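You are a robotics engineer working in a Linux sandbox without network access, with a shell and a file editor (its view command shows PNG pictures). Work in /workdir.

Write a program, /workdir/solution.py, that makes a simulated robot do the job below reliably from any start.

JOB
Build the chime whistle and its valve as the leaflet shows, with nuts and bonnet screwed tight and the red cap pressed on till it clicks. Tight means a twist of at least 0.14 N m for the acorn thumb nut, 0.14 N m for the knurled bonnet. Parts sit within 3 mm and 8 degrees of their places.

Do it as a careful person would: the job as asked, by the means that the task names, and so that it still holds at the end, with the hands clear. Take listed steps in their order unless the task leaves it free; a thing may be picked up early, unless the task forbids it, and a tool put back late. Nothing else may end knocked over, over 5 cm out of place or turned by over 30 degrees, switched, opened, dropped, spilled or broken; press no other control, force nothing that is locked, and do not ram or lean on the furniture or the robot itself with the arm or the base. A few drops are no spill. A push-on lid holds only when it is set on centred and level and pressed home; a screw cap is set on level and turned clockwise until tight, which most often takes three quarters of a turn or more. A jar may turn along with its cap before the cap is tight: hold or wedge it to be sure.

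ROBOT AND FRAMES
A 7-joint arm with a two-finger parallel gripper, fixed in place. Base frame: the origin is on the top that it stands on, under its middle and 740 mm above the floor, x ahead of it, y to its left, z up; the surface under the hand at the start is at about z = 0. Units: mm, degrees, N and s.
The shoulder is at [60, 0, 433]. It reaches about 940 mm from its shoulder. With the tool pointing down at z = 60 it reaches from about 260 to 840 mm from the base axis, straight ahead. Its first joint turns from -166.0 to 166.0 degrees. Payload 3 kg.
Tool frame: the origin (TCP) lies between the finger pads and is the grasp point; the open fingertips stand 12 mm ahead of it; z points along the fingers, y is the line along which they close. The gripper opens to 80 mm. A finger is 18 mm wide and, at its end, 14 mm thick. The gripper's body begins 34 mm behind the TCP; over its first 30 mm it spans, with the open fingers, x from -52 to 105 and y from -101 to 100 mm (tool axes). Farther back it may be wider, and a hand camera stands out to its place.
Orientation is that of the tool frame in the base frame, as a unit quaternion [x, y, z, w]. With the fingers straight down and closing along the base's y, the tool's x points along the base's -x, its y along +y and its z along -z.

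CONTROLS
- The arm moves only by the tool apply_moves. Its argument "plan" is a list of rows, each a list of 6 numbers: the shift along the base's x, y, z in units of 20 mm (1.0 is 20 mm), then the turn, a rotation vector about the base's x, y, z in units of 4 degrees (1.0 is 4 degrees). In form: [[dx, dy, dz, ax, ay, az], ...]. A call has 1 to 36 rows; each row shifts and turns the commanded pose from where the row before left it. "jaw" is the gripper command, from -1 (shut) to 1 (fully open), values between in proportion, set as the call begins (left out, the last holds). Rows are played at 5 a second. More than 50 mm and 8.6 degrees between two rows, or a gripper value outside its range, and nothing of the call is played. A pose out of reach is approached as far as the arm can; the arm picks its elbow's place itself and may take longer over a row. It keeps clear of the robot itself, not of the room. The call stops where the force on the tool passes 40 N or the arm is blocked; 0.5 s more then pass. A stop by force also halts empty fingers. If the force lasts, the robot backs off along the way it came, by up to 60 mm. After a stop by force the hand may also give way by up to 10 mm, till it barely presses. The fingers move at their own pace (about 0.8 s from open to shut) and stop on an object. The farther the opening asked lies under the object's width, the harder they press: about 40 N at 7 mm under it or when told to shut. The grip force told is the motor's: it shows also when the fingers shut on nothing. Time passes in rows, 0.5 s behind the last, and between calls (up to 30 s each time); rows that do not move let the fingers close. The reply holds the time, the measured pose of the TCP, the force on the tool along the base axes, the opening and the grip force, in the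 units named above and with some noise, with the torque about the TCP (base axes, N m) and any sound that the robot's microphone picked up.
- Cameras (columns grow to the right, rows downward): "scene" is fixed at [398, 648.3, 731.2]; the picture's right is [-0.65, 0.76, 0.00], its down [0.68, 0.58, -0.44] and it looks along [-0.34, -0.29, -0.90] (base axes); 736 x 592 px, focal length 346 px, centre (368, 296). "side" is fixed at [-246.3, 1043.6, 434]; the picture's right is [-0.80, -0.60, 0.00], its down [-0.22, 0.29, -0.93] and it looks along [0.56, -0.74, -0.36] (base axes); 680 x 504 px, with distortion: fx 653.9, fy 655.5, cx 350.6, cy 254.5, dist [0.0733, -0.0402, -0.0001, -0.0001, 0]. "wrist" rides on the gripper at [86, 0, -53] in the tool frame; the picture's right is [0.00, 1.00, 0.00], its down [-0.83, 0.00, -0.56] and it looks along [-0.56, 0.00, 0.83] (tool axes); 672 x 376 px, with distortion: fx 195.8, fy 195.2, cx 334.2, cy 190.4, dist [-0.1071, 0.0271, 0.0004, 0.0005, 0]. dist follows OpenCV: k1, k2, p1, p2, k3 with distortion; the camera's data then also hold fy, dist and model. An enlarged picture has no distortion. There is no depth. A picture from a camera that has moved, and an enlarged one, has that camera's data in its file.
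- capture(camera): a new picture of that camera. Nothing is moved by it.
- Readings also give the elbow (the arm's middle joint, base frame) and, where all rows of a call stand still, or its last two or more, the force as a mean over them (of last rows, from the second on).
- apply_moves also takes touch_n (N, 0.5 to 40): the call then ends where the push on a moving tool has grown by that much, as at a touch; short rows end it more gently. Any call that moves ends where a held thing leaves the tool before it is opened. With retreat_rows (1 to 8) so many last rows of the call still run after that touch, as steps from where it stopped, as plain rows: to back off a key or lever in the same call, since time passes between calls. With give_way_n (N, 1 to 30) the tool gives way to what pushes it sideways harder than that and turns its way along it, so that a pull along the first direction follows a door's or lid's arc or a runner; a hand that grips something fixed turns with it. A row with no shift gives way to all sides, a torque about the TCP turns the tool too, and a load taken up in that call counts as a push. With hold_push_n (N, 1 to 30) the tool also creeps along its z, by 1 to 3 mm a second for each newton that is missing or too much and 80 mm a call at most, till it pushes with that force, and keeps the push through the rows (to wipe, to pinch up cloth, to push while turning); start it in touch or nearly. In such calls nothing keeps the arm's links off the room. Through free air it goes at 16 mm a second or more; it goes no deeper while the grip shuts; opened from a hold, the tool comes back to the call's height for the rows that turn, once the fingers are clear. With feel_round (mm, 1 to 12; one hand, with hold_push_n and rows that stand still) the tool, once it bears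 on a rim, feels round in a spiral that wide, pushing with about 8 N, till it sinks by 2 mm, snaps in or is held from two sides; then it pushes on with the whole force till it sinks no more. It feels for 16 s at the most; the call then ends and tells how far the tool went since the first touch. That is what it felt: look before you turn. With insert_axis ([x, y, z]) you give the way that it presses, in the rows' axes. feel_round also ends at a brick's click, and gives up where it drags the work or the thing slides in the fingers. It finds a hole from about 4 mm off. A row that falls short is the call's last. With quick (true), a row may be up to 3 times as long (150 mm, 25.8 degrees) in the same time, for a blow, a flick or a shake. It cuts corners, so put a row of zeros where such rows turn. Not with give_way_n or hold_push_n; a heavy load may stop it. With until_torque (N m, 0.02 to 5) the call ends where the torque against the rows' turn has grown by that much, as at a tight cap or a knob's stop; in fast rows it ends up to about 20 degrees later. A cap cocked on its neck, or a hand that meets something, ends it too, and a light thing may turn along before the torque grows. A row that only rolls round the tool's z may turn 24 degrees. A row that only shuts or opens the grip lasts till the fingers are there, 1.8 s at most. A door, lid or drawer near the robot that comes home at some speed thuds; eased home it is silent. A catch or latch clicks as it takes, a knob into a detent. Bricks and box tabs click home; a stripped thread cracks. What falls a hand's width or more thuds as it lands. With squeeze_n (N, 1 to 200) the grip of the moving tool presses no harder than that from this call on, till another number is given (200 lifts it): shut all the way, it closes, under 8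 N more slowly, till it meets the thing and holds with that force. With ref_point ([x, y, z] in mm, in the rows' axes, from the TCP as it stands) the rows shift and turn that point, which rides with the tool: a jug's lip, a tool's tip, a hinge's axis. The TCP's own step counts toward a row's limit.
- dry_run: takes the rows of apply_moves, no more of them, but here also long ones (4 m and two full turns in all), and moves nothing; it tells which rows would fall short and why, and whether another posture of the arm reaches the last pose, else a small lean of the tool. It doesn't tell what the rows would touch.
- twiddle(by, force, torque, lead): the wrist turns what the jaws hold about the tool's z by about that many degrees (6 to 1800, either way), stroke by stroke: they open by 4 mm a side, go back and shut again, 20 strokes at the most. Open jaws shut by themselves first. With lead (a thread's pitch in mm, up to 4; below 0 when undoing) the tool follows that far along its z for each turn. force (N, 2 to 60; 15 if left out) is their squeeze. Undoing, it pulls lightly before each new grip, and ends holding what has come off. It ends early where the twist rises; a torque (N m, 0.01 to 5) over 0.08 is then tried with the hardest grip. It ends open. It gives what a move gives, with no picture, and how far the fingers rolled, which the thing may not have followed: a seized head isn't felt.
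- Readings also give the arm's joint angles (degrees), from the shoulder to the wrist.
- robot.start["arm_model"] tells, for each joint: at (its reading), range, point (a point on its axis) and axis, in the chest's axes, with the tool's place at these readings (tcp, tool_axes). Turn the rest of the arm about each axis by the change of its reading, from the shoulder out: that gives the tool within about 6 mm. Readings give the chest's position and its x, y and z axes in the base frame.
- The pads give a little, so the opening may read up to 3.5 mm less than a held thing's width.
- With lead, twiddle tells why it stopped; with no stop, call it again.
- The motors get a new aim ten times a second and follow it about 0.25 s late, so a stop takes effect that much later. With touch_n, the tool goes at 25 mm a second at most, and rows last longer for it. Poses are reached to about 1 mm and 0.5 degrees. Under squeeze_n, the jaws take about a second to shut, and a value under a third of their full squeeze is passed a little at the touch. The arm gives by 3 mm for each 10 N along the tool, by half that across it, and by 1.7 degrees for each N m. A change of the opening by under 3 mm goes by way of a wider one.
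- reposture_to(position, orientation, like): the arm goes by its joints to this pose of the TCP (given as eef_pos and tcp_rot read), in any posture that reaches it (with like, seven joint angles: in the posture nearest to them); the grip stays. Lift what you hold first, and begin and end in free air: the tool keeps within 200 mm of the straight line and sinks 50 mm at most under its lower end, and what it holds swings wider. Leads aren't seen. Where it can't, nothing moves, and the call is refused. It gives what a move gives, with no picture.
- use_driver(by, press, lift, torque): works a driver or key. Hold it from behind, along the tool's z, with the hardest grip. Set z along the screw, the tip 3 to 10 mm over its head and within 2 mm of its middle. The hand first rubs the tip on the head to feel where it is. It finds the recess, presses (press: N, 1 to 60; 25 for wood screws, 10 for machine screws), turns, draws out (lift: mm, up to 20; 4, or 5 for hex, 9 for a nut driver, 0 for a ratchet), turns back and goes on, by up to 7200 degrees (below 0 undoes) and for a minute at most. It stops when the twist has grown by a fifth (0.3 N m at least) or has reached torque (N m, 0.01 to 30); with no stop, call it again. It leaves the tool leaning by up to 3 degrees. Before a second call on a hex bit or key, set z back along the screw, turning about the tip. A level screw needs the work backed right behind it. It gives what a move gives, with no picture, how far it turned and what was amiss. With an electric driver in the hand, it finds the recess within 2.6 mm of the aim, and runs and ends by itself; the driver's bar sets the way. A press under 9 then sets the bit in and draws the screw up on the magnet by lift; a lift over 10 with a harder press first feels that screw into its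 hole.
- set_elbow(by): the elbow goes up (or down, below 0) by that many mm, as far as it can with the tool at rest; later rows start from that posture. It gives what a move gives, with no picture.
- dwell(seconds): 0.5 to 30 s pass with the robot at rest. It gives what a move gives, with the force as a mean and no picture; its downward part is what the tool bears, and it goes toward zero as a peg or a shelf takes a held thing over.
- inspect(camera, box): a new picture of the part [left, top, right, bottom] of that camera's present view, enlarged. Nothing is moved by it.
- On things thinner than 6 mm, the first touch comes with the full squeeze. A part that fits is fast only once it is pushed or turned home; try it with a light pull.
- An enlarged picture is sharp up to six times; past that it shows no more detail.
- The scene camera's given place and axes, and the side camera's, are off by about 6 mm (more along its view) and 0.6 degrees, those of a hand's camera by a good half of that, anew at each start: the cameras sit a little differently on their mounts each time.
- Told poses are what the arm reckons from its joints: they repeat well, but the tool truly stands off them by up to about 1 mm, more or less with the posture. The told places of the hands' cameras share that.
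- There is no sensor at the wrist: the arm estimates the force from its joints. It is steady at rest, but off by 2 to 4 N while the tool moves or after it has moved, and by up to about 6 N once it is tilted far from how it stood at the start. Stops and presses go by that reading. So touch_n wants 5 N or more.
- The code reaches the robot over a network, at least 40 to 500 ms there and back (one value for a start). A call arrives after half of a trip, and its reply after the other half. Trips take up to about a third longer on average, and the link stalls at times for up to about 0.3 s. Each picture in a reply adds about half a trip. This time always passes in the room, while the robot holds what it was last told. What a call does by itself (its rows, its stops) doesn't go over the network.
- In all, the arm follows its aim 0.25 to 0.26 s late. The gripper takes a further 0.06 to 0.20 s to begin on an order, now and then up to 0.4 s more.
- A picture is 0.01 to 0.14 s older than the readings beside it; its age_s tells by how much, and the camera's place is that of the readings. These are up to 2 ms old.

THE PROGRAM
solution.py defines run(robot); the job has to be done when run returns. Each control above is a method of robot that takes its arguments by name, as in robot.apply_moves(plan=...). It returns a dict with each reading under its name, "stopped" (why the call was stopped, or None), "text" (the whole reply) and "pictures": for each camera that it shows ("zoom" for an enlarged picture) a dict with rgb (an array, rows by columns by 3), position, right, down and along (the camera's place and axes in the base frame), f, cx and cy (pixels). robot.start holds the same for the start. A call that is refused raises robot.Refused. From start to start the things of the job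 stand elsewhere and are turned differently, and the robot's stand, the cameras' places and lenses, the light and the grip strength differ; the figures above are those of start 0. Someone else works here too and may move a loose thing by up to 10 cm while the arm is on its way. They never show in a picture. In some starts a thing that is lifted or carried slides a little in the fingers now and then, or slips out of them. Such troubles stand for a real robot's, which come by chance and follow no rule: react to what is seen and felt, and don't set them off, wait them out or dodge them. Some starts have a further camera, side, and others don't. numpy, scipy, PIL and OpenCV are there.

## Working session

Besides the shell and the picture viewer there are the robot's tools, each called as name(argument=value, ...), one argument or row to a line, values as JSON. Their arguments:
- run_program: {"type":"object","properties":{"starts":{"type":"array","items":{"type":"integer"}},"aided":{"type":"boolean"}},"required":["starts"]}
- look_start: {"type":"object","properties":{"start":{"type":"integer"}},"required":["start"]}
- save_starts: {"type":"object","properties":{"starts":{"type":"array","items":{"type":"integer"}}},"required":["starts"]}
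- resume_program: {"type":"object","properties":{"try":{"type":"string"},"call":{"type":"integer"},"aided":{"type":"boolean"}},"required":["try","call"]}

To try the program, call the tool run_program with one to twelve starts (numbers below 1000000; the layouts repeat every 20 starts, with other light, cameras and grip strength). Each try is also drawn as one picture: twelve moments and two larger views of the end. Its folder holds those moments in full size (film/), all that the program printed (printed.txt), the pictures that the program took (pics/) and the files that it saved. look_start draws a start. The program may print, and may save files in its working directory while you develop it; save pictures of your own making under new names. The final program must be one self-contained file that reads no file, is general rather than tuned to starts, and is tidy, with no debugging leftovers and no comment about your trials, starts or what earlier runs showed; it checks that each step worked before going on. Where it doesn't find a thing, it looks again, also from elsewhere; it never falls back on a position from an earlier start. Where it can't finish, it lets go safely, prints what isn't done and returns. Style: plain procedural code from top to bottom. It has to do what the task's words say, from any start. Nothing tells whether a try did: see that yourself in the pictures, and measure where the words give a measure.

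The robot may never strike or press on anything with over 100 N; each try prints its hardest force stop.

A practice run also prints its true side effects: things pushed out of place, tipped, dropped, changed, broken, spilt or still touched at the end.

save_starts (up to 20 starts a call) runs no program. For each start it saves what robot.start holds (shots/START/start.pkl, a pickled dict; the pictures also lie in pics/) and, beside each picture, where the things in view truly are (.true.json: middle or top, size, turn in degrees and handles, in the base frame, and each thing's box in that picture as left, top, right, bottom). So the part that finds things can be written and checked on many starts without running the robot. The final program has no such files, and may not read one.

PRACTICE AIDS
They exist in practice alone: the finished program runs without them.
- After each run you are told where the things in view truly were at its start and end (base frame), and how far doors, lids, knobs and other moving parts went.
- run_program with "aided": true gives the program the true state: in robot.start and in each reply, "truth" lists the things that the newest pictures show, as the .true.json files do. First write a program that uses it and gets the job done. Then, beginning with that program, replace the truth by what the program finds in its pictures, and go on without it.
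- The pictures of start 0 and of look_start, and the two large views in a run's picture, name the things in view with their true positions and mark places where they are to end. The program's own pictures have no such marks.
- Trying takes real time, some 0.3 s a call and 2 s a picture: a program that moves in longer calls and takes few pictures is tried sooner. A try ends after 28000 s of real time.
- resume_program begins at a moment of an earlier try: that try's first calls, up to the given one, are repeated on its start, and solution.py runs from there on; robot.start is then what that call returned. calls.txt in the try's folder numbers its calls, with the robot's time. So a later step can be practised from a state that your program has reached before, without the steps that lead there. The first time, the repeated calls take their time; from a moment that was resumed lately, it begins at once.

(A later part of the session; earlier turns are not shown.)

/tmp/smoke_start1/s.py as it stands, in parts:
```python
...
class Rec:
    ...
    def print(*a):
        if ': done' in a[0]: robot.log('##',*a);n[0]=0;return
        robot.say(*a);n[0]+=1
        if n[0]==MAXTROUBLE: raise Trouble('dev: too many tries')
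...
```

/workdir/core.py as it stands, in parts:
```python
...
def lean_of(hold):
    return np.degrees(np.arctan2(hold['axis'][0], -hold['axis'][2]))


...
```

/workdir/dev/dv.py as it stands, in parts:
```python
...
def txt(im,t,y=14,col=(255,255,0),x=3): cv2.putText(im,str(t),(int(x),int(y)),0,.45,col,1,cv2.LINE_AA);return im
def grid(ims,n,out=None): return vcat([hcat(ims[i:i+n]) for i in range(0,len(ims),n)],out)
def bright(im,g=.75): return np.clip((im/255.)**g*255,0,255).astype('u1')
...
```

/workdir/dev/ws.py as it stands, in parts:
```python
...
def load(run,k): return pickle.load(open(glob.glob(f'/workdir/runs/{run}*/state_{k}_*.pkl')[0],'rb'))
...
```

```bash
cd /workdir && cat src/50_motion.py src/55_survey.py
```

```text
# ---------------------------------------------------------------- moving and looking

class Trouble(Exception):
    """A step did not go as planned."""


class NoWay(Trouble):
    """No way was found for a move, and nothing has moved."""


def note(cell, reply):
    cell['p'], cell['R'] = np.array(reply['eef_pos'], float), Rotation.from_quat(reply['tcp_rot']).as_matrix()
    cell['joints'], cell['opening'] = np.array(reply['joint angles'], float), reply['opening']
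    cell['aim'], cell['gripping'] = (cell['p'], cell['R']), reply['grasp_force'] > 5


def send(cell, control, **arguments):
    """Calls a control, takes its readings in, and notices when a held part has gone."""
    try:
        reply = getattr(cell['robot'], control)(**arguments)
    except cell['robot'].Refused as reason:
        raise NoWay(f'{control} was refused ({reason})')
    cell['clicked'] |= any(sound in str(reply.get('heard')) for sound in ('snap', 'click'))
    if 'eef_pos' in reply:
        note(cell, reply)
        hold = cell['held']
        if hold is not None and cell['opening'] < 1.5:
            cell['held'], cell['lost'] = None, (hold['name'], cell['p'])
            raise Trouble(f"the {hold['name']} slipped out of the fingers")
        if hold is not None and not hold.get('unsure') and abs(cell['opening'] - hold['gap']) > 2.5:
            hold['unsure'] = True
            raise Trouble(f"the {hold['name']} has shifted in the fingers")
    return reply


def slide(cell, p, R=None, speed=120.0, rest=1, **options):
    """Moves the tool along a straight line, at about speed mm/s, and lets it come to rest."""
    start, start_R = cell['aim']
    R = start_R if R is None else R
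    shift, twist = p - start, spin_of(R @ start_R.T)
    count = int(np.clip(np.ceil(max(np.linalg.norm(shift) * 5 / speed, np.linalg.norm(twist) / 8)), 1, 36 - rest))
    row = np.concatenate([shift / 20, twist / 4]) / count
    reply = send(cell, 'apply_moves', plan=[row.tolist()] * count + [[0.0] * 6] * rest, **options)
    if not reply['stopped'] and np.linalg.norm(cell['p'] - p) < 5:
        cell['aim'] = p, R
    elif "row's line" in (reply['stopped'] or ''):
        cell['aim'] = start + unit(shift) * np.dot(cell['p'] - start, unit(shift)), R
    return reply


def go(cell, p, R=None, speed=120.0, **options):
    """A straight move through free air that has to arrive."""
    reply = slide(cell, p, R, speed, **options)
    if not reply['stopped'] and 3 < np.linalg.norm(cell['p'] - p) < 8:
        cell['aim'] = cell['p'], cell['aim'][1]
        reply = slide(cell, p, R, speed, **options)
    if reply['stopped'] or np.linalg.norm(cell['p'] - p) > 3:
        raise Trouble(f"a move fell short ({reply['stopped']})")


def set_jaws(cell, opening, **options):
    return slide(cell, *cell['aim'], rest=0, jaw=float(np.clip(opening / 40 - 1, -1, 1)), **options)


def carried(cell, p, R):
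    return np.zeros((0, 3)) if cell['held'] is None else p + surface(cell['held']) @ R.T


def lowest(cell, p, R):
    """The height of the lowest point of the hand and of what it holds."""
    return np.vstack([p + hand_model(80)[1] @ R.T, carried(cell, p, R)])[:, 2].min()


def pose_is_clear(cell, room, p, R, margin):
    load = carried(cell, p, R)[::5]
    if len(load) and min(block_distance(room, load).min(), cdist(load, room[1][::3]).min(initial=99)) < margin:
        return False
    return hand_clearance(room, p, R, cell['opening']) > margin


def sweep_is_clear(cell, room, first, last, floor=100, margin=14):
    """Whether the hand stays above a floor, and all stays clear, as the joints go from one posture to another."""
    postures = np.linspace(first, last, int(np.abs(last - first).max() / min(5, margin / 2)) + 3)
    origins, frames = forward(postures)
    return arm_clearance(room, postures).min() > 0 and all(
        lowest(cell, p, R) > floor and pose_is_clear(cell, room, p, R, margin) for p, R in zip(origins[1:, -1], frames[1:, -1]))


def raised(cell, room, p, R, posture, height):
    """A place in the open from which nothing of the hand hangs below height, reached from p on a free line,
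    and the posture there; or None."""
    rise = height - lowest(cell, p, R)
    if rise < 10 and pose_is_clear(cell, room, p, R, 16):
        return p, posture
    inward = heading(SHOULDER - p)
    for slant, side in [(0, 0)] + [(slant, side) for slant in (22, 48) for side in (180, 0, 120, -120, 60, -60)]:
        top = p + max(rise, 40) * pointing(inward + side, slant) / np.cos(np.radians(slant))
        after = posture_after(room, posture, top, R) if pose_is_clear(cell, room, top, R, 16) else None
        if after is not None and after[3] > 28 and all(pose_is_clear(cell, room, q, R, 0) for q in np.linspace(p, top, 6)[1:]):
            return top, after
    return None


def freed(cell, room, p, R, posture, height):
    """As raised, but where no straight line will do, gives no place and a posture to go to by the joints."""
    found = raised(cell, room, p, R, posture, height)
    if found is None and pose_is_clear(cell, room, p, R, 6):
        others = posture + np.random.default_rng(0).normal(size=(2000, 7)) * [22, 14, 22, 12, 25, 18, 25]
        others = others[np.all((others > LIMITS[:, 0]) & (others < LIMITS[:, 1]), 1)]
        places, frames = (column[:, -1] for column in forward(others))
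        up = places[:, 2] + (hand_model(80)[1] @ frames[:, 2].T).min(0) > height + 15
        for k in np.flatnonzero(up)[np.argsort(np.linalg.norm(others[up] - posture, axis=1))[:30]]:
            if (lowest(cell, places[k], frames[k]) > height and pose_is_clear(cell, room, places[k], frames[k], 16)
                    and sweep_is_clear(cell, room, posture, others[k], lowest(cell, p, R) - 3, 6)):
                return None, others[k]
    return found


def swing(cell, posture):
    """Goes to a posture by the joints, in stretches that stay close to the way that was checked."""
    first = cell['joints']
    done, stretch = 0.0, 1 / max(1, np.ceil(np.max(np.abs(posture - first) / [65, 50, 70, 50, 90, 70, 200])))
    while done < 0.999:
        like = first + min(done + stretch, 1) * (posture - first)
        origins, frames = forward(like)
        try:
            reply = send(cell, 'reposture_to', position=origins[-1].tolist(), like=like.tolist(),
                         orientation=Rotation.from_matrix(frames[-1]).as_quat().tolist())
        except NoWay:
            if stretch * np.abs(posture - first).max() > 12:
                stretch /= 2
                continue
            reply = slide(cell, origins[-1], frames[-1], rest=0)
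        if reply['stopped']:
            raise Trouble(f"the arm was stopped ({reply['stopped']})")
        done, cell['aim'] = done + stretch, (origins[-1], frames[-1])


def route(cell, room, p, R, posture):
    """A way by the joints from a place above the hand to one above a pose: both places and the postures on it."""
    for lifted in (raised, freed):
        starts, ends = ([found for height in (110, 180, 250, 330) if (found := lifted(cell, room, *pose, height))]
                        for pose in ((cell['p'], cell['R'], cell['joints']), (p, R, posture)))
        for shares in ((), (0.5,), (0.1, 0.9), (0, 1)):
            for k in range(max(len(starts), len(ends)) if starts and ends else 0):
                (start, first), (end, last) = starts[min(k, len(starts) - 1)], ends[min(k, len(ends) - 1)]
                stops = [first] + [TUCKED + (first + share * (last - first)) * [1, 0, 0, 0, 0, 0, 1] for share in shares] + [last]
                if all(sweep_is_clear(cell, room, a, b) for a, b in zip(stops, stops[1:])):
                    return start, end, stops[start is not None:] + [posture] * (end is None)
    raise NoWay('no free way there')


def travel(cell, p, R, posture, rest=2, opening=None):
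    """Goes up, across above everything, and down to a pose in free air, setting the fingers at the last."""
    room = room_of(cell)
    jaws = {} if opening is None else dict(jaw=opening / 40 - 1)
    if np.trace(R.T @ cell['R']) > 2.9 and np.linalg.norm(p - cell['p']) < 120:
        after = posture_after(room, cell['joints'], p, R)
        if after is not None and np.abs(posture - after).max() < 12 and all(
                pose_is_clear(cell, room, q, R, 8) for q in np.linspace(cell['p'], p, 6)[1:]):
            return go(cell, p, R, speed=160, rest=2, **jaws)
    start, end, stops = route(cell, room, p, R, posture)
    if start is not None and np.linalg.norm(start - cell['p']) > 5:
        slide(cell, start, speed=160, rest=0)
    for stop in stops:
        swing(cell, stop)
    if rest or end is not None and np.linalg.norm(end - p) > 5:
        go(cell, p, R, speed=160, rest=rest, **jaws)


def camera_at(cell, p, R):
    """The wrist camera as it would stand with the tool at a pose."""
    offset, axes = cell['mount']
    return correct(dict(cell['lens'], told_p=p + R @ offset, told_R=axes @ R.T, tool=(p, R, cell['opening'])), cell['error'])


def photograph(cell, box=None):
    if box is None:
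        view = as_view(send(cell, 'capture', camera='wrist')['pictures']['wrist'])
    else:
        view = as_view(send(cell, 'inspect', camera='wrist', box=[int(round(v)) for v in box])['pictures']['zoom'])
    offset, axes = cell['mount']
    R = view['told_R'].T @ axes
    view['tool'] = (view['told_p'] - R @ offset, R, cell['opening'])
    return correct(view, cell['error'])


def look_at(cell, points, pad):
    """An enlarged picture from the wrist of the points and pad mm around them."""
    pixels = project(camera_at(cell, cell['p'], cell['R']), (points[:, None] + pad * np.vstack([np.eye(3), -np.eye(3)])).reshape(-1, 3))
    size = np.array(cell['lens']['rgb'].shape[1::-1])
    low = np.clip(pixels.min(0), 0, size - 40)
    return photograph(cell, [*low, *np.clip(pixels.max(0), low + 40, size)])
# ---------------------------------------------------------------- surveying the table

def look_around(cell, azimuths, reach):
    """Wide pictures from high above the table."""
    views = []
    for azimuth in sorted(azimuths, reverse=heading(cell['p'] - SHOULDER) > 0):
        p, R = SHOULDER * [1, 1, 0] + turn(2, azimuth) @ [reach, 0, 430], tool_frame(azimuth + 180, 14)
        swing(cell, posture_for(room_of(cell), p, R, cell['joints'])[0])
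        views.append(photograph(cell))
    return views


def manifold_points(cell):
    return placed(cell['manifold'], np.vstack([corners(*PLATE), list(STUDS.values())]))


def calibrate(cell):
    """Measures the manifold from several sides, and with it how the camera sits on the hand."""
    pose, room, views = cell['manifold'], room_of(cell), []
    outline_points = np.vstack([manifold_points(cell), placed(pose, [(92, 0, 140)])])
    for side, along in ((90, 0), (180, -70), (180, 70), (270, 0))[::1 if cell['joints'][6] < -45 else -1]:
        R = tool_frame(heading(pose - SHOULDER) + side)
        for z in (205, 245, 290):
            p = placed(pose, [along, 0, z]) + 15 * R[:, 0]
            found = posture_for(room, p, R, cell['joints'])
            if found and hand_clearance(room, p, R, 80) > 22:
                travel(cell, p, R, found[0])
                views.append(look_at(cell, outline_points, 14))
                break
    fits = [fit_manifold(cell, views, pose + [0, 0, flip], [6, 6, 3, 0.01, 3, 3, 8, 0.4, 0.4, 0.4], [10, 8, 6, 4, 3, 2, 1.5, 1, 0.7, 0.5, 0.4])
            for flip in (0, 180)]
    values, support, _ = max(fits, key=lambda fit: fit[1])
    if support < 0.45:
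        raise Trouble('the manifold could not be measured')
    cell['manifold'], cell['error'] = values[:3], values[4:]


def survey_furniture(cell):
    """Finds the manifold, the leaflet, the wall and the boards."""
    views = []
    for azimuths, reach in (((-60, 0, 60), 350), ((-90, -30, 30, 90), 400)):
        views += look_around(cell, azimuths, reach)
        cell['green'] = table_colour(views)
        cell['manifold'] = find_manifold(cell, views, near(SHOULDER, 850), 0.7)
        if cell['manifold'] is not None:
            break
    else:
        raise Trouble('the manifold was not found')
    find_furniture(cell, views)
    calibrate(cell)
    for view in views:
        correct(view, cell['error'])
    if cell['leaflet'] is not None:
        cell['leaflet'] = fit_leaflet(views, cell['leaflet'], [7, 5, 3, 2])
    cell['boards'] = [fit_board(views, board, [8, 8, 3], [8, 5, 3, 2, 1.5]) for board in cell['boards']]
    return views


def specks(cell, views):
    """A map of where wide pictures show small things of the parts' colours."""
    tint = np.minimum(sum(from_above(cell, views, colour, 15) for colour in COLOURS), 1)
    beside = box_distance(relative(cell['manifold'], np.dstack([MAP, np.zeros(MAP.shape[:2])])), *PLATE) > 12
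    return (0.02 + cv2.morphologyEx(tint, cv2.MORPH_TOPHAT, disc(13)) * cv2.erode(cell['table'], disc(7))) * beside


def in_sight(room, spot, eye):
    """Whether neither the furniture nor the robot's own column stands between a spot and the eye."""
    ray = spot + np.linspace(0.12, 0.9, 24)[:, None] * (eye - spot)
    return block_distance(room, ray).min() > 3 and np.linalg.norm((ray - SHOULDER)[:, :2], axis=1).min() > 110


def stand_over(cell, spot, distance):
    """Brings the camera to look aslant at a spot, from a side that it has not yet been seen from."""
    room, ways = room_of(cell), []
    earlier = [eye - spot for target, eye in cell['looks'] if np.linalg.norm(target - spot) < 130]
    for azimuth in heading(spot - SHOULDER) + np.arange(0, 360, 30):
        for slant in (28, 15, 42):
            R, eye = tool_frame(azimuth, 18 - slant), spot + distance * pointing(azimuth, slant)
            p = eye - R @ cell['mount'][0]
            if in_sight(room, spot, eye) and hand_clearance(room, p, R, 80) > 20:
                found = posture_for(room, p, R, cell['joints'], 0.006)
                if found and found[1] < 12:
                    repeats = sum(3 * np.exp(-angle_between(eye - spot, other) / 25) for other in earlier)
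                    ways.append((found[1] + abs(slant - 28) / 12 + repeats, p, R, found[0]))
    for _, p, R, posture in sorted(ways, key=lambda way: way[0])[:4]:
        try:
            travel(cell, p, R, posture, rest=0)
        except NoWay:
            continue
        cell['looks'].append((spot, p + R @ cell['mount'][0]))
        return True
    return False


def merge(cell, part):
    """Enters a newly seen part, unless one that was seen better stands in its place."""
    rivals = [other for other in cell['loose'] if overlap(part, other)]
    if all(other['merit'] < part['merit'] for other in rivals):
        cell['loose'] = [other for other in cell['loose'] if not overlap(part, other)] + [part]


def overlap(part, other):
    cores = [thing['foot'] + np.linspace(0.15, 0.85, 7)[:, None] * SHAPES[thing['name']]['height'] * thing['axis'] for thing in (part, other)]
    return cdist(*cores).min() < 0.33 * sum(SHAPES[thing['name']]['grips'][0][1] for thing in (part, other)) + 2


def explain(cell, view):
    """Lays a picture out, forgets the parts that have gone from it and strikes out those surely in it."""
    cell['boards'] = [fit_board([view], board, [3, 3, 0.3], [3, 2, 1.5, 1]) for board in cell['boards']]
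    flat, kept = flatten(cell, view), []
    for part in cell['loose']:
        seen, filled, _ = coverage(flat, part) if in_picture(view, project(view, middle(part)), -150) else (0, 1, 0)
        if seen < 0.7 or filled > 0.55 * SHAPES[part['name']]['filled']:
            kept += [part]
    cell['loose'], flat['shown'] = kept, flat['known'].copy()
    for part in kept:
        if part['merit'] > SURE and in_picture(view, project(view, middle(part)), -150):
            account_for(flat, part)
    return flat


def examine(cell, box):
    """Looks at a part of the camera's field, and closely at whatever is new there. Gives a map of what was seen."""
    flat = explain(cell, photograph(cell, box))
    for colour in COLOURS:
        for blob in blobs(flat, colour)[:9]:
            if (blob * flat['known']).sum() > 0.5 * blob.sum():
                spots = flat['origin'] + np.argwhere(blob)[::5, ::-1]
                close = explain(cell, look_at(cell, np.column_stack([spots, np.zeros(len(spots))]), 30))
                for part in parts_in(cell, close):
                    if part['seen'] > 0.6:
                        merge(cell, part)
                    if part['seen'] > 0.85:
                        account_for(flat, part)
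    return sample(cv2.blur(flat['shown'], (31, 31)), MAP - flat['origin'])


def missing(cell, names):
    """Whether any part of these names is still to be found. Where one is, doubles become doubtful."""
    known = [part['name'] for part in cell['built'] + [part for part in cell['loose'] if part['merit'] > SURE]]
    spare = {name: known.count(name) - sum(step['name'] == name for step in STEPS) for name in SHAPES}
    if all(spare[name] >= 0 for name in names):
        return False
    for part in cell['loose']:
        if spare[part['name']] > 0:
            part['merit'] = min(part['merit'], SURE)
    return True


def search(cell, names, interest, looks):
    """Looks over the table, where it is of most interest first, until the named parts are accounted for."""
    table = cell['table'] * near(SHOULDER, 900) * ~near(SHOULDER, 110)
    interest, first = interest * table, len(cell['looks'])
    for _ in range(looks):
        if not missing(cell, names):
            return
        worth = cv2.GaussianBlur(interest, (0, 0), 80 / MAP_STEP) * table
        doubt = 0.6 * worth.max()
        for part in cell['loose']:
            tries = sum(np.linalg.norm(spot - part['foot']) < 60 for spot, _ in cell['looks'][first:])
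            worth += (SURE - 0.2 < part['merit'] <= SURE) * doubt * 0.4 ** tries * near(part['foot'], 8)
        spot = np.append(MAP.reshape(-1, 2)[worth.argmax()], 15)
        seen = examine(cell, TILE) if stand_over(cell, spot, 350) else 0
        interest = interest * (1 - 0.9 * seen) * (1 - 0.5 * near(spot, 100))
```

```bash
cd /workdir && cat src/60_plan.py; cat mk.sh build.sh; cat dev/tail.py
```

```text
# ---------------------------------------------------------------- planning grasps

STANDING_LEANS = (0, 10, -12, 20, -20, 27, -27, 34, -33, 41, 48, 60)
UPTURNED_LEANS = (154, 157, 161, 168, 180, -136, -145)


def crowding(clearance):
    return 3 * np.exp(-clearance / 2.5)


def hold_of(name, lean, grip, aside, ahead):
    """A part in the tool frame, gripped at a height up its axis that lies aside and ahead mm off the TCP."""
    axis, pivot = tool_frame(0, lean)[2], np.array([aside, 0.0, ahead])
    return dict(name=name, axis=axis, foot=pivot - grip[0] * axis, width=grip[1], pivot=pivot)


def lean_of(hold):
    return np.degrees(np.arctan2(hold['axis'][0], -hold['axis'][2]))


def fits_hand(hold):
    boxes = hand_model(int(np.ceil(hold['width'])))[0]
    gaps = box_distance(surface(hold)[:, None], boxes[:, 0], boxes[:, 1]).min(0)
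    return gaps[:2].min() > -0.4 and gaps[2:].min() > 1.5


def upright_frame(hold, azimuth):
    """The tool's orientation that makes a held part stand upright, the camera towards azimuth."""
    R = tool_frame(azimuth, lean_of(hold))
    return spin(np.degrees(np.cross(R @ hold['axis'], UP))) @ R


def hidden_by_hand(view, hold, points):
    p, R, _ = view['tool']
    hidden = behind_hand(view, points)
    return hidden if hold is None else hidden | behind_part(SHAPES[hold['name']], p + R @ hold['foot'], R @ hold['axis'], points, view['p'])


def viewpoint(cell, room, hold, R, step):
    """A place near a step's seat from which the wrist camera sees it past the fingers and the held part."""
    tip = placed(cell['manifold'], step['over'])
    around = tip + corners((-7, -7, -min(10, step['bare'])), (7, 7, 0))
    forwards, above = unit(np.cross(UP, R[:, 1])), tip - R @ hold['foot']
    for up, back in ((22, 0), (22, 18), (38, 0), (25, 40), (50, 20), (30, 65), (60, 45), (25, -30), (50, -40), (80, 0), (90, 50), (90, -50)):
        p = above + up * UP - back * forwards
        view = dict(camera_at(cell, p, R), tool=(p, R, hold['width']))
        if in_picture(view, project(view, around), 25).all() and not hidden_by_hand(view, hold, around).any():
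            load = p + surface(hold) @ R.T
            ray = tip + np.arange(25, 120, 6)[:, None] * unit(view['p'] - tip)
            if min(hand_clearance(room, p, R, 40), cdist(np.vstack([load[::3], ray]), room[1]).min(), block_distance(room, load).min()) > 8:
                return [above + up * UP, p]
    return None


def plan_placing(cell, room, hold, step):
    """The best way to bring a held part down on its seat, or None."""
    opening = hold['width'] + 8
    tip = placed(cell['manifold'], step['over'])
    drops = np.arange(0, step['drop'] + 1, 2)
    stud = hold['foot'] + (step['over'][2] - step['home'] - np.add.outer(drops, np.arange(0, 60, 2)))[..., None] * hold['axis']
    palm = hand_model(int(np.ceil(opening)))[0][6:]
    drops = drops[box_distance(stud[:, :, None], palm[:, 0], palm[:, 1]).min((1, 2)) > 3][:6]
    ways = {}
    for k in range(24):
        azimuth = cell['manifold'][2] + 15 * k - 5
        R = upright_frame(hold, azimuth)
        home = tip * [1, 1, 0] + step['home'] * UP - R @ hold['foot']
        for drop in drops:
            if hand_clearance(room, home + drop * UP, R, opening) > (0.5 if drop == drops[-1] else 2.5):
                clearance = min(hand_clearance(room, home + (drop + up) * UP, R, opening) for up in (0, 15, 35, 60))
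                found = clearance > 0.5 and posture_for(room, home + drop * UP, R, cell['joints'])
                if found:
                    cost = found[1] + crowding(clearance) + drop / 40 + tried_before(cell, home, R)
                    ways[k] = dict(cost=cost, azimuth=azimuth, drop=drop, R=R, home=home, found=found)
                break
    if 'tight' in step:
        for k, way in ways.items():
            clockwise = next(n for n in range(1, 10) if n == 9 or (k - n) % 24 not in ways)
            way['cost'] += 0.3 * (9 - min(clockwise, (LIMITS[6, 1] - way['found'][0][6]) / 15))
    best = None
    for way in sorted(ways.values(), key=lambda way: way['cost']):
        if best and best['cost'] < way['cost'] + 0.5:
            break
        places = viewpoint(cell, room, hold, way['R'], step)
        found = places and posture_for(room, way['home'] + way['drop'] * UP, way['R'], cell['joints'], onward=places)
        high = found and raised(dict(cell, held=hold, opening=hold['width']), room, places[1], way['R'], found[0], 170)
        if high and (best is None or way['cost'] + found[1] - way['found'][1] < best['cost']):
            best = dict(way, cost=way['cost'] + found[1] - way['found'][1], view=places[1], high=high)
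    return best


def tried_before(cell, p, R):
    """A cost for doing again what has not worked."""
    return sum(2.0 for q, S in cell['tried'] if np.linalg.norm(p - q) < 25 and np.trace(R.T @ S) > 2.75)


def grasps(part, makeshift):
    """The ways to take hold of a part, the handiest first: cost, key, hold and the tool's orientation.
    Makeshift ones, by its very top or from end to end, will do for moving it only."""
    name, shape, tilt = part['name'], SHAPES[part['name']], angle_between(part['axis'], UP)
    lying = turn(2, heading(part['axis'] if 0.1 < tilt < 179.9 else part['foot'] - SHOULDER)) @ turn(1, tilt)
    leans = STANDING_LEANS if tilt < 8 else UPTURNED_LEANS if tilt > 160 else range(-128 if makeshift else -72, 130, 8)
    grips = shape['grips'] + [shape.get('top_grip', (shape['height'] - 4, shape['grips'][0][1]))] * int(makeshift and tilt < 8)
    found = []
    for lean in leans:
        frames = lying @ tool_frame(np.arange(0, 360, 15), lean)
        slant, roll = np.degrees(np.arccos(-frames[:, 2, 2].clip(-1, 1))), np.degrees(np.arcsin(np.abs(frames[:, 2, 1]).clip(0, 1)))
        usable = (slant < 66) & (roll < 35)
        corner = [(5.5 * np.sign(lean * (tilt - abs(lean))), 8)] * int(45 < tilt < 135 or makeshift and lean != 0)
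        for rank, grip in enumerate(grips):
            for aside, ahead in [(0, 0), (0, 3), (0, 6), (0, 8)] + corner:
                hold = hold_of(name, lean, grip, aside, ahead)
                if usable.any() and fits_hand(hold):
                    cost = abs(lean) / (25 if lean > 0 else 15) + (slant / 35) ** 2 + (roll / 18) ** 2 + 0.4 * rank + (ahead / 7) ** 2
                    cost += abs(aside) / 4 + 0.15 * abs(lean - 154) * (tilt > 160 and lean > 0)
                    found += [(c, (lean, grip, aside, ahead), hold, R) for c, R in zip(cost[usable], frames[usable])]
    if makeshift and abs(tilt - 90) < 12 and shape['height'] < 62:
        for side in (90, -90):
            for R in lying @ turn(1, -90) @ tool_frame(side, np.array([0, 12, -12, 24, -24, 33, -33, 42, 50])):
                for ahead in np.arange(0, shape['radius'] + 4, 4):
                    axis = part['axis'] @ R
                    hold = dict(name=name, axis=axis, foot=ahead * UP - axis * shape['height'] / 2, width=shape['height'], pivot=ahead * UP)
                    cost = 7 + 3 * R[2, 2] + (ahead / 9) ** 2 + 3 * (shape['kind'] == 'bell')
                    found += [(cost, (side, 'ends', 0, ahead), hold, R)] * int(fits_hand(hold))
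    return sorted(found, key=lambda grasp: grasp[0])


def askew(part):
    """Last resorts, as grasps gives them: the hand comes down aslant or to one side of the part, and the
    closing fingers pull it straight. The hold tells under 'open' how the part lies until then."""
    found, variants = [], {}
    for cost, key, hold, R in grasps(part, True):
        if key[1] == 'ends' or key not in variants:
            variants[key] = []
            about = UP @ R if key[1] == 'ends' else np.cross(hold['axis'], [0, 1, 0])
            for skew in (0, 14, -14, 27, -27) if key[3] not in (3, 4, 6) else ():
                twist = spin(skew * about)
                skewed = dict(hold, axis=twist @ hold['axis'], foot=hold['pivot'] + twist @ (hold['foot'] - hold['pivot']))
                points = surface(skewed)
                half = np.abs(points[(np.abs(points[:, 0]) < 13) & (points[:, 2] > -30), 1]).max()
                for side in (0, 0.5, -0.5, 1, -1)[skew == 0:5 if half < 28 else 1]:
                    shifted = dict(skewed, foot=skewed['foot'] + [0, side * (36 - half), 0], width=2 * (half + abs(side) * (36 - half)))
                    if shifted['width'] < 73 and fits_hand(shifted):
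                        variants[key].append((abs(skew) / 10 + 1.5 * abs(side), dict(hold, open=shifted), twist.T))
        found += [(cost + extra, key, other, R @ twist) for extra, other, twist in variants[key]]
    return sorted(found, key=lambda grasp: grasp[0])


def best_grasp(cell, room, part, step, candidates):
    """The best of some grasps that there is room for, or None."""
    best, placings = None, {}
    for base, key, hold, R in candidates:
        if best and base > 0.4 * best['cost'] + 0.6 * best['base'] - 0.2:
            break
        before = hold.get('open', hold)
        p = part['foot'] - R @ before['foot']
        if placings.get(key, True) is None or not within_reach(p, R):
            continue
        way = unit(UP - R[:, 2]) if R[2, 2] > -0.9 else UP
        for spare in (16, 8) if before['width'] <= 64 else (8,):
            opening = before['width'] + spare
            clearance = hand_clearance(room, p, R, opening)
            if not -5 < clearance < 3:
                break
        cost = base + crowding(clearance) + (16 - spare) / 16 + tried_before(cell, p, R)
        if clearance < 0.6 or (best and cost > best['cost']):
            continue
        if min(hand_clearance(room, p + d * way, R, opening) for d in (12, 30, HOVER)) < 0.6:
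            continue
        high = posture_for(room, p, R, cell['joints'], onward=[p + HOVER * way])
        if not high:
            continue
        ray = np.linspace(middle(part), p + HOVER * way + R @ cell['mount'][0], 16)[2:]
        cost += high[1] + 2 * ramp(min(cdist(ray, room[1]).min(), block_distance(room, ray).min() + 6), 16, 4)
        way_out = not (best and cost > best['cost']) and freed(dict(cell, held=hold, opening=hold['width']), room, p + HOVER * way, R, high[0], 110)
        if not way_out:
            continue
        cost += 2 * (way_out[0] is None)
        if key not in placings:
            placings[key] = plan_placing(cell, room, hold, step) if step else dict(cost=0)
        if placings[key] and (best is None or cost + placings[key]['cost'] < best['cost']):
            best = dict(cost=cost + placings[key]['cost'], base=base, hold=hold, key=key, p=p, R=R, way=way, opening=opening, posture=high[0])
    return best


def plan_pick(cell, part, step, anyhow=False):
    """The best grasp of a loose part, or None. With a step, the grasp also lets it be put on its seat."""
    rooms = [room_of(cell, part)] + [room_of(cell, part, pegs=False)] * int(ground_under(cell, middle(part)) > 0)
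    for kind in [lambda: grasps(part, step is None)] + [lambda: askew(part)] * anyhow:
        for room in rooms:
            if plan := best_grasp(cell, room, part, step, kind()):
                return plan
    return None


def plan_setting_down(cell, tilt):
    """Where and how to put the held part down on free ground, its axis at tilt from upright; or None."""
    hold, room = cell['held'], room_of(cell)
    spots = MAP[::5, ::5][cv2.erode(cell['table'], disc(49))[::5, ::5] > 0]
    spots = np.array([np.append(spot, ground_under(cell, np.append(spot, 0))) for spot in spots[np.abs(np.linalg.norm(spots - SHOULDER[:2], axis=1) - 470) < 170]])
    free = np.minimum(cdist(spots[:, :2], room[1][::3, :2]).min(1), block_distance(room, spots + 70 * UP) + 60 * (block_distance(room, spots + 70 * UP) > 58))
    for board in cell['boards']:
        free = np.minimum(free, 2 * np.abs(box_distance(relative(board, spots)[:, :2], *BOARD[:, :2])))
    tool_tilt = min(((lean_of(hold) + side * tilt + 180) % 360 - 180 for side in (1, -1)), key=lambda angle: abs(angle - 12))
    tool_tilt *= abs(hold['axis'][1]) < 0.7
    ways = []
    for spot in spots[np.argsort(np.linalg.norm(spots - cell['p'], axis=1) / 8 - np.minimum(free, 110))[:12]]:
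        for azimuth in range(0, 360, 30):
            R = tool_frame(azimuth, tool_tilt)
            p = resting(hold['name'], spot, R @ hold['axis'], spot[2])['foot'] - R @ hold['foot']
            fall = next((up for up in range(0, 30, 2) if hand_clearance(room, p + up * UP, R, hold['width'] + 10) > 0.6), None)
            high = fall is not None and posture_for(room, p + fall * UP, R, cell['joints'], onward=[p + (fall + HOVER) * UP])
            if high:
                ways.append(dict(cost=high[1] + fall / 2 + tried_before(cell, p, R), p=p + fall * UP, R=R, posture=high[0], spot=spot))
        if len(ways) > 5:
            break
    return min(ways, key=lambda way: way['cost'], default=None)


def swung(p, R, centre, angle):
    """A tool pose turned clockwise about the vertical line through a centre."""
    return centre + turn(2, -angle) @ (p - centre), turn(2, -angle) @ R


def turning_room(room, p, R, centre, opening, posture, way):
    """How far the hand can turn about a vertical line, clockwise (way 1) or back (-1), and its posture then."""
    for angle in range(5, 330, 5):
        q, S = swung(p, R, centre, way * angle)
        after = posture + np.eye(7)[6] * 5 * way if R[2, 2] < -0.9995 else posture_after(room, posture, q, S)
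        if after is None or not LIMITS[6, 0] + 6 < after[6] < LIMITS[6, 1] - 6 or hand_clearance(room, q, S, opening) < 2:
            break
        posture = after
    return angle - 5, posture


def plan_strokes(cell, step):
    """The hand's pose at the start of the longest screwing stroke that there is room for, or None."""
    room, opening, best = room_of(cell), SHAPES[step['name']]['grips'][0][1] + 7, None
    for tilt in (0, -8, -13, -18, 15, 30):
        for height in step['grip']:
            centre = placed(cell['manifold'], step['over'] * [1, 1, 0] + (step['tight'] + height) * UP)
            for azimuth in (heading(centre - SHOULDER) + 180, cell['manifold'][2], cell['manifold'][2] + 180):
                R = tool_frame(azimuth, tilt)
                p = centre - 6 * UP - 6 * R[:, 2]
                high = hand_clearance(room, p, R, opening) > 2 and posture_for(room, p, R, cell['joints'], onward=[p + 50 * UP])
                low = posture_after(room, high[0], p, R) if high else None
                if low is None:
                    continue
                (ahead, _), (back, posture) = (turning_room(room, p, R, centre, opening, low, way) for way in (1, -1))
                p, R = swung(p, R, centre, -back)
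                worth = (ahead + back) * (1 - abs(tilt) / 80) * (1 - (height - step['grip'][0]) / 50) / (1 + tried_before(cell, p, R) / 10)
                posture = posture_after(room, posture, p + 50 * UP, R)
                if posture is not None and (best is None or worth > best['worth']):
                    best = dict(worth=worth, span=ahead + back, pose=(p, R), centre=centre, posture=posture, opening=opening)
                if best and best['worth'] > 240:
                    return best
        if best and best['span'] > 90:
            break
    return best
# mk.sh [subset] [maxtrouble] [budget]: self-contained traced solution
cd /workdir; sh build.sh; (cat core.py dev/tail.py; echo "SUBSET,MAXTROUBLE,BUDGET=${1:-dict()},${2:-8},${3:-4200}") > solution.py; mkdir -p cores; cp core.py cores/core_$(ls runs | tail -1 | cut -c1-3)_next.py
cd /workdir; for f in src/*.py; do cat $f; echo; echo; done | cat -s | python3 -c "
import sys,re
t=sys.stdin.read().rstrip()+'\n'
t=re.sub(r'\n+(def |# -{20})',r'\n\n\n\1',t)
t=re.sub(r'(# -{20}[^\n]*)\n+',r'\1\n\n',t)
t=re.sub(r'(\n    [^\n]*)\n\n([A-Z_]+ = )',r'\1\n\n\n\2',t)
print(t,end='')" > core.py


# ---- practice tracing
import os, pickle, time
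def pack(r):
    r=dict(r)
    if 'pictures' in r: r['pictures']={k:dict(v,rgb=cv2.imencode('.png',np.asarray(v['rgb']))[1]) for k,v in r['pictures'].items() if k in('wrist','zoom')}
    return r
class Rec:
    def __init__(s,robot,n=0):
        s.robot=robot;s.start=robot.start;s.Refused=robot.Refused;s.n=n;s.t=0;s.f=open('rec.pkl','wb');pickle.dump(('start',{},pack(robot.start)),s.f)
    def __getattr__(s,control):
        def call(**a):
            try: r=getattr(s.robot,control)(**a)
            except s.Refused as e: pickle.dump((control,a,str(e)),s.f);s.log('REFUSED',control,e);raise
            s.n+=1;s.t=r.get('time',s.t);pickle.dump((control,a,pack(r) if control in('capture','inspect') else {k:v for k,v in r.items() if k!='pictures'}),s.f);s.f.flush()
            b={k:(round(v,2) if k=='jaw' else v if k!='plan' else f'{len(v)}x{(np.sum(v,0)*[20,20,20,4,4,4]).round(1)}') for k,v in a.items() if k not in('orientation','position','like','camera')}
            s.log(s.n,control[:7],*[f'{k}={v}' for k,v in b.items()],'->',*[f'{k[:3]}={r[k]}' for k in('time','eef_pos','force','wrist_torque','opening','joint angles') if k in r])
            rest=r.get('text','').split('chest axes')[-1].split('\n')[1:] if 'eef_pos' in r else []
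            if rest: s.log('    TEXT',' | '.join(rest)[:300])
            return r
        return call
    def log(s,*a):
        with open('trace.txt','a') as f: _print(*a,file=f)
    def say(s,*a): print(f'[{s.n} {s.t:.0f}s]',*a);s.log('##',*a)
_run,_carry,_print=run,carry_out,print
def run(robot):
    global carry_out,print
    np.set_printoptions(precision=2,suppress=True,linewidth=200)
    robot=Rec(robot);robot.say=lambda *a:(_print(f'[{robot.n} {robot.t:.0f}s]',*a),robot.log('##',*a));t0=time.time();n=[0]
    ks=SUBSET.get(int(os.getcwd().split('start')[-1]) if 'start' in os.getcwd() else -1)
    def print(*a):
        if ': done' in a[0]: robot.log('##',*a);n[0]=0;return
        robot.say(*a);n[0]+=1
        if n[0]==MAXTROUBLE: raise Trouble('dev: too many tries')
    def carry_out(cell,step):
        k=[s['title'] for s in STEPS].index(step['title'])
        if ks is not None and k not in ks: return
        if time.time()-t0>BUDGET: raise Trouble('dev: out of time')
        pickle.dump({k:v for k,v in cell.items() if k!='robot'},open(f'state_{k}_{robot.n}.pkl','wb'))
        _carry(cell,step)
    _run(robot)
    robot.say('end, real',round(time.time()-t0),'cpu',round(time.process_time()))
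```

```bash
cd /workdir && cat dev/steel.py dev/steel2.py; cat dev/at.py; ls -la /tmp/steel.pkl; ls runs | tail -12
```

```text
"""collect confirm / held / tip pictures of steel parts from recorded runs"""
from at import *
out=[]
for d in sorted(glob.glob('runs/02[0345]*')):
    run=os.path.basename(d)
    S=sorted((int(f[:-4].split('_')[-1]),int(f.split('_')[-2])) for f in glob.glob(f'{d}/state_*.pkl'))
    for (n,k),(n2,_) in zip(S,S[1:]+[(10**6,0)]):
        if k not in (12,13,14,15): continue
        def hooks(m,rb):
            la=m.look_at
            def look(cell,points,pad):
                v=la(cell,points,pad);f=sys._getframe(1);who=f.f_code.co_name
                if who in('confirm','take','check_hold','find_tip'):
                    T=rb.truth or [];T=T['things'] if isinstance(T,dict) else T
                    L=f.f_locals
                    out.append(dict(run=run,n=rb.n,k=k,who=who,view={q:x for q,x in v.items()},part=L.get('part'),hold=dict(L.get('hold') or cell['held'] or {}),cell={q:cell[q] for q in('manifold','boards','mount','error','green')},tip=(L.get('foot'),L.get('low'),L.get('high')),truth=[t for t in T if 'valve' in t['name'] or 'bonnet' in t['name'] or 'cap' in t['name']]))
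                return v
            m.look_at=look
        try: cell_at(run,n2-1,hooks=hooks)
        except Exception as e: print(run,k,repr(e))
    print(run,len(out),flush=True)
pickle.dump(out,open('/tmp/steel.pkl','wb'))
from at import *
D=pickle.load(open('/tmp/steel.pkl','rb'));ims=[]
for d in D:
    v=d['view'];name=(d['part'] or d['hold'] or {}).get('name')
    if d['who']=='confirm' and name in('plunger','spring'):
        p=d['part'];g=ground_under(d['cell'],middle(p));f=unit((middle(p)-v['p'])*[1,1,0]);s=np.cross(UP,f)
        T=[t for t in d['truth'] if name in t['name']]
        out=[]
        for o in np.arange(-6,6.1,1.5):
            q,sup=fit_resting([v],name,middle(p)*[1,1,0]+o*f,p['axis'],g,FINE_SPANS[1:5]);out.append((round(float((middle(q)-middle(p))@f),1),round(float(sup),2),q))
        q0,s0=max((fit_resting([v],name,middle(p)*[1,1,0],p['axis'],g,sp) for sp in ((3, 2) + FINE_SPANS[:5], FINE_SPANS[1:5])),key=lambda x:x[1])
        b=max(out,key=lambda o:o[1])
        print(d['run'],d['n'],name,'L'*int(p['axis'][2]<.9),'truth',T and round((T[0]['centre']-middle(p))@f,1),'now',round((middle(q0)-middle(p))@f,1),round(s0,2),[o[:2] for o in out])
        ims.append(txt(dots(bright(v['rgb']),v,outline(SHAPES[name],b[2]['foot'],b[2]['axis'],v['p'])[0],(255,0,255))[:,170:500],(d['run'][2:],d['n'])))
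grid(ims,4,'/tmp/a.png')
"""the cell of a recorded run at call n (replayed with the run's own code, or with core if own=False)"""
import sys,os,re,types;sys.path.insert(0,'/workdir/dev')
from real import *
def own_code(run):
    t=open(glob.glob(f'/workdir/runs/{run}*/solution.py')[0]).read().split('# ---- practice tracing')[0]
    m=types.ModuleType('own');exec(compile(t,'own','exec'),m.__dict__);return m
def cell_at(run,n,own=True,hooks=None,cache=True):
    c=f'/tmp/cell_{run}_{n}.pkl'
    if cache and own and not hooks and os.path.exists(c): return pickle.load(open(c,'rb'))
    m=own_code(run) if own else core
    S=sorted((int(f[:-4].split('_')[-1]),int(f.split('_')[-2]),f) for f in glob.glob(f'/workdir/runs/{run}*/state_*.pkl'))
    S=[s for s in S if s[0]<=n];rb=Replay(run,n)
    if hooks: hooks(m,rb)
    try:
        if S:
            cell=pickle.load(open(S[-1][2],'rb'));cell['robot']=rb
            while rb.n<S[-1][0]: rb.n+=not isinstance(pickle.load(rb.f)[2],str)
            m.carry_out(cell,m.STEPS[S[-1][1]])
        else:
            cell=m.new_cell(rb);m.search(cell,list(m.SHAPES),m.specks(cell,m.survey_furniture(cell)),10)
    except (Replay.End,m.Trouble): pass
    cell={k:v for k,v in cell.items() if k!='robot'};cell['truth']=rb.truth
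    if own: pickle.dump(cell,open(c,'wb'))
    return cell
def view_at(run,n,cell,R=None):
    R=R or records(run);c,a,r=R[n];r=unpack(r);v=as_view(list(r['pictures'].values())[-1] if c!='inspect' else r['pictures']['zoom'])
    o=[x[2]['opening'] for x in R[:n] if 'opening' in x[2]][-1]
    offset,axes=cell['mount'];T=v['told_R'].T@axes;v['tool']=(v['told_p']-T@offset,T,o);return correct(v,cell['error'])
def overlay(v,cell,g=.75):
    im=bright(v['rgb'],g);O,F,B=room_of(cell)[0]
    for o,f,b in list(zip(O,F,B))[1:]:
        if np.abs(b).max()<1000: dots(im,v,o+box_edges(*b,8)[0]@f.T,(0,255,255))
    for p in cell['loose']: dots(im,v,outline(SHAPES[p['name']],p['foot'],p['axis'],v['p'])[0][::3],(255,0,255))
    return im
-rw-r--r-- 1 agent agent 75593286 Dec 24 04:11 /tmp/steel.pkl
023_start100
023_start101
023_start111
023_start113
024_start100
024_start102
024_start108
024_start111
025_start102
025_start108
025_start111
025_start120
```

```bash
cd /workdir && sh build.sh && dev/py dev/steel2.py
```

```text
023_start100 446 spring  truth [] now -1.9 0.78 [(-4.9, 0.61), (-4.5, 0.64), (-2.0, 0.78), (-1.9, 0.78), (-1.9, 0.78), (1.1, 0.61), (4.1, 0.48), (5.4, 0.49), (6.9, 0.44)]
023_start100 474 plunger L truth [] now -0.3 0.57 [(-4.4, 0.39), (-3.5, 0.41), (-3.1, 0.43), (-0.6, 0.55), (-0.5, 0.46), (0.5, 0.44), (1.2, 0.45), (2.7, 0.38), (5.0, 0.33)]
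023_start101 536 spring  truth [] now -0.3 0.73 [(-6.2, 0.52), (-2.7, 0.62), (-1.1, 0.68), (-0.4, 0.73), (-0.4, 0.73), (1.0, 0.65), (4.1, 0.68), (5.3, 0.7), (5.8, 0.71)]
023_start101 559 plunger  truth [] now -0.7 0.7 [(-5.5, 0.28), (-5.1, 0.3), (-2.5, 0.29), (-1.6, 0.31), (-0.5, 0.33), (1.3, 0.3), (2.5, 0.31), (4.4, 0.31), (5.8, 0.31)]
024_start100 561 spring  truth 0.8 now -0.5 0.8 [(-5.0, 0.5), (-3.0, 0.63), (-1.8, 0.69), (-0.6, 0.79), (-0.5, 0.8), (-0.4, 0.81), (1.4, 0.7), (4.3, 0.54), (6.8, 0.48)]
024_start100 585 plunger L truth -0.1 now -1.0 0.48 [(-4.8, 0.44), (-4.4, 0.44), (-1.1, 0.49), (-1.0, 0.49), (-0.8, 0.48), (-0.3, 0.44), (2.7, 0.37), (4.0, 0.39), (5.2, 0.32)]
024_start102 611 spring  truth 1.1 now 0.5 0.76 [(-5.4, 0.56), (-4.2, 0.57), (-3.0, 0.61), (-0.9, 0.64), (0.5, 0.76), (0.7, 0.8), (1.0, 0.73), (5.3, 0.57), (6.2, 0.54)]
024_start102 636 plunger  truth 1.0 now -0.0 0.57 [(-5.7, 0.35), (-4.8, 0.36), (-1.3, 0.58), (-0.3, 0.56), (-0.0, 0.57), (0.3, 0.57), (3.7, 0.41), (4.1, 0.41), (6.5, 0.36)]
024_start111 627 spring  truth -2.4 now -1.9 0.75 [(-5.3, 0.57), (-2.9, 0.66), (-2.1, 0.73), (-2.0, 0.75), (-1.9, 0.73), (1.7, 0.54), (3.8, 0.51), (5.5, 0.48), (6.7, 0.45)]
024_start111 652 plunger  truth -1.0 now -1.4 0.72 [(-5.9, 0.46), (-4.8, 0.45), (-1.6, 0.71), (-1.5, 0.71), (-1.4, 0.72), (-1.1, 0.7), (2.9, 0.47), (5.0, 0.42), (5.3, 0.42)]
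025_start111 123 spring  truth 2.7 now -0.1 0.73 [(-5.2, 0.44), (-3.9, 0.53), (-2.3, 0.55), (-0.5, 0.66), (-0.1, 0.73), (0.3, 0.71), (2.2, 0.66), (4.7, 0.56), (6.5, 0.5)]
025_start111 158 plunger  truth 1.3 now -0.3 0.66 [(-4.4, 0.42), (-3.8, 0.48), (-3.7, 0.49), (-0.3, 0.65), (-0.3, 0.66), (-0.2, 0.66), (3.5, 0.49), (4.2, 0.42), (5.6, 0.4)]
```

View /tmp/a.png

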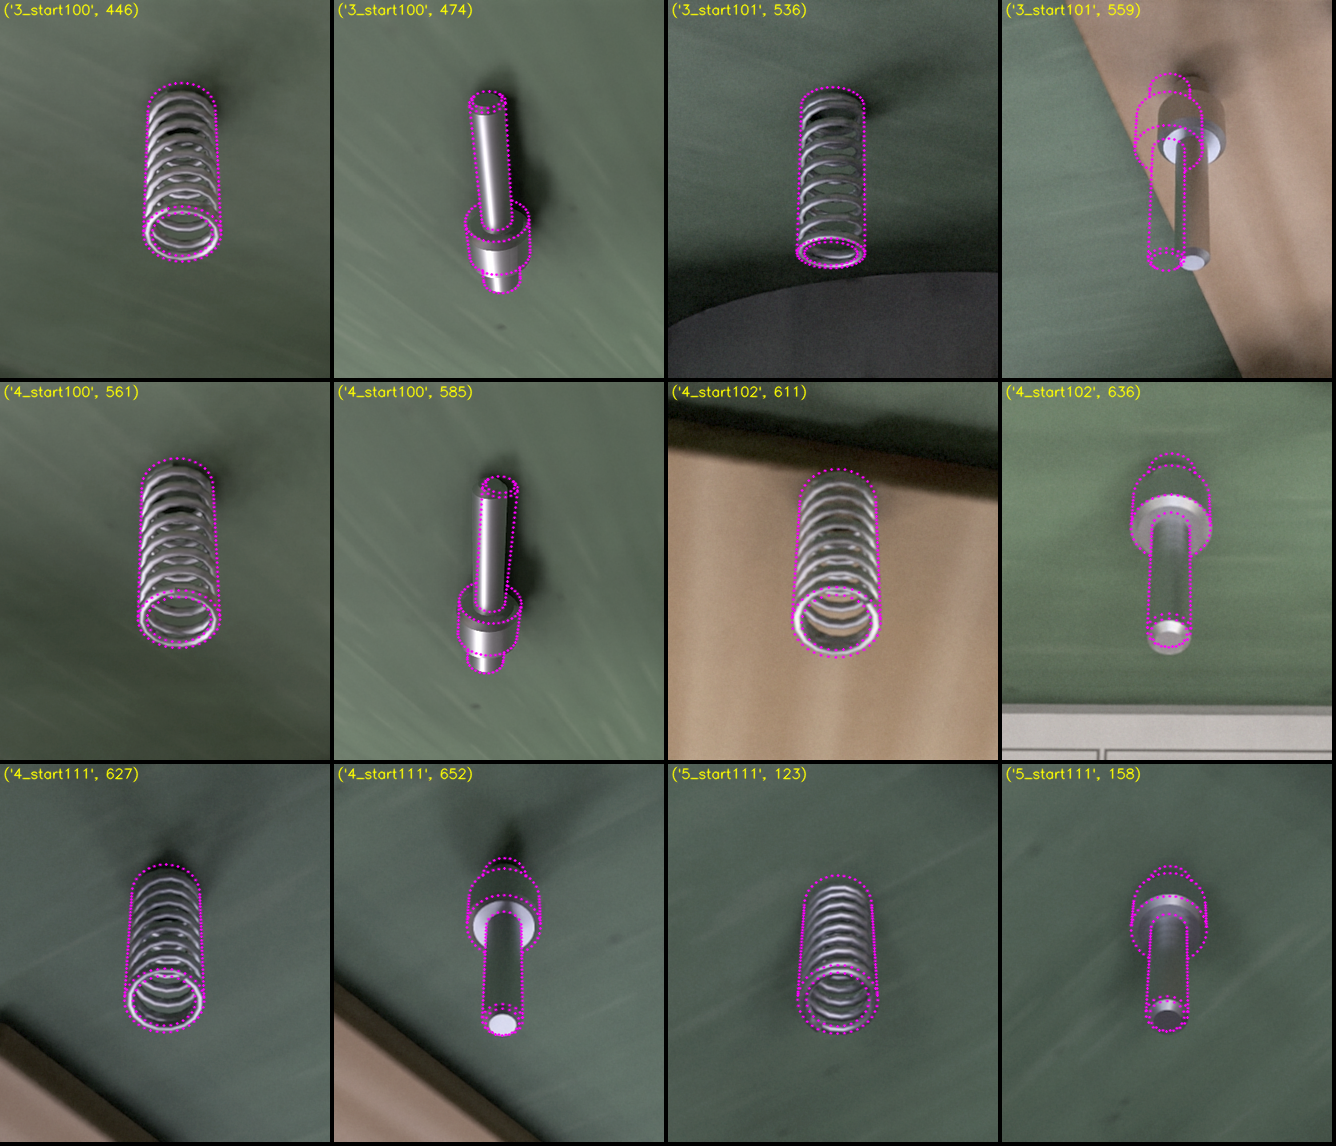

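```bash
cd /workdir && cat > dev/steel3.py <<'E'
from at import *
D=pickle.load(open('/tmp/steel.pkl','rb'));ims=[]
for d in D:
    v=d['view'];name=(d['part'] or d['hold'] or {}).get('name')
    if d['who'] in('take',) and name in('plunger',):
        print(d['run'],d['n'],d['who'],v['rgb'].shape,d['hold'].get('pivot'),lean_of(d['hold']))
        ims.append(txt(bright(v['rgb']),(d['run'][2:],d['n'])))
grid(ims,2,'/tmp/a.png')
E
dev/py dev/steel3.py; cat dev/real.py | head -60
```

```text
023_start100 478 take (378, 672, 3) [5.5 0.  8. ] 71.8119075098488
023_start101 563 take (378, 672, 3) [0. 0. 0.] -19.923091065476882
024_start100 589 take (378, 672, 3) [5.5 0.  8. ] 71.99304367133144
024_start102 640 take (378, 672, 3) [0. 0. 0.] -0.10600030031432367
024_start111 656 take (378, 672, 3) [0. 0. 3.] 1.1831540037242415e-05
025_start111 162 take (378, 672, 3) [0. 0. 0.] 9.816430045486246
"""traced, recorded runs; Replay plays a record back"""
import sys,os;sys.path.insert(0,'/workdir/dev')
from dv import *
def pack(r):
    r=dict(r)
    if 'pictures' in r: r['pictures']={k:dict(v,rgb=cv2.imencode('.png',np.asarray(v['rgb']))[1]) for k,v in r['pictures'].items() if k in('wrist','zoom')}
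    return r
def unpack(r):
    if 'pictures' in r: r=dict(r,pictures={k:dict(v,rgb=cv2.imdecode(v['rgb'],1)) for k,v in r['pictures'].items()})
    return r
class Rec:
    def __init__(s,robot,n=0):
        s.robot=robot;s.start=robot.start;s.Refused=robot.Refused;s.n=n;s.t=0;s.f=open('rec.pkl','wb');pickle.dump(('start',{},pack(robot.start)),s.f)
    def __getattr__(s,control):
        def call(**a):
            try: r=getattr(s.robot,control)(**a)
            except s.Refused as e: pickle.dump((control,a,str(e)),s.f);s.log('REFUSED',control,e);raise
            s.n+=1;s.t=r.get('time',s.t);pickle.dump((control,a,pack(r) if control in('capture','inspect') else {k:v for k,v in r.items() if k!='pictures'}),s.f);s.f.flush()
            b={k:(round(v,2) if k=='jaw' else v if k!='plan' else f'{len(v)}x{(np.sum(v,0)*[20,20,20,4,4,4]).round(1)}') for k,v in a.items() if k not in('orientation','position','like','camera')}
            s.log(s.n,control[:7],*[f'{k}={v}' for k,v in b.items()],'->',*[f'{k[:3]}={r[k]}' for k in('time','eef_pos','force','wrist_torque','opening','joint angles') if k in r])
            rest=r.get('text','').split('chest axes')[-1].split('\n')[1:] if 'eef_pos' in r else []
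            if rest: s.log('    TEXT',' | '.join(rest)[:300])
            return r
        return call
    def log(s,*a):
        with open('trace.txt','a') as f: print(*a,file=f)
    def say(s,*a): print(f'[{s.n} {s.t:.0f}s]',*a);s.log('##',*a)
class Replay:
    class Refused(Exception): pass
    class End(BaseException): pass
    def __init__(s,run,upto=10**9):
        s.f=open(glob.glob(f'/workdir/runs/{run}*/rec.pkl')[0] if '/' not in run else run,'rb');s.start=unpack(pickle.load(s.f)[2]);s.n=0;s.upto=upto;s.t=0;s.truth=s.start.get('truth')
    def __getattr__(s,control):
        def call(**a):
            if s.n>=s.upto: raise Replay.End
            try: c,b,r=pickle.load(s.f)
            except EOFError: raise Replay.End
            if c!=control: print('DIVERGED',s.n,c,control);raise Replay.End
            if isinstance(r,str): raise s.Refused(r)
            s.n+=1;s.t=r.get('time',s.t);s.truth=r.get('truth',s.truth);return unpack(r)
        return call
    def log(s,*a): pass
    def say(s,*a): print(f'[{s.n} {s.t:.0f}s]',*a)
def records(run):
    f=open(glob.glob(f'/workdir/runs/{run}*/rec.pkl')[0],'rb');out=[]
    while True:
        try: c,a,r=pickle.load(f)
        except EOFError: return out
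        if not isinstance(r,str): out.append((c,a,r))
def snapshot(cell,tag): pickle.dump({k:v for k,v in cell.items() if k not in('robot',)},open(f'state_{tag}.pkl','wb'))
def play(robot,ks=None,budget=1e9,tries=20):
    """core.run on a subset of the steps, with snapshots"""
    co=core.carry_out;t0=time.time();n=[0]
    def pr(*a):
        if ': done' in a[0]: robot.log('##',*a);n[0]=0;return
        robot.say(*a);n[0]+=1
        if n[0]==tries: raise Trouble('dev: too many tries')
    core.print=pr
    def carry(cell,step):
        k=[s['title'] for s in STEPS].index(step['title'])
```

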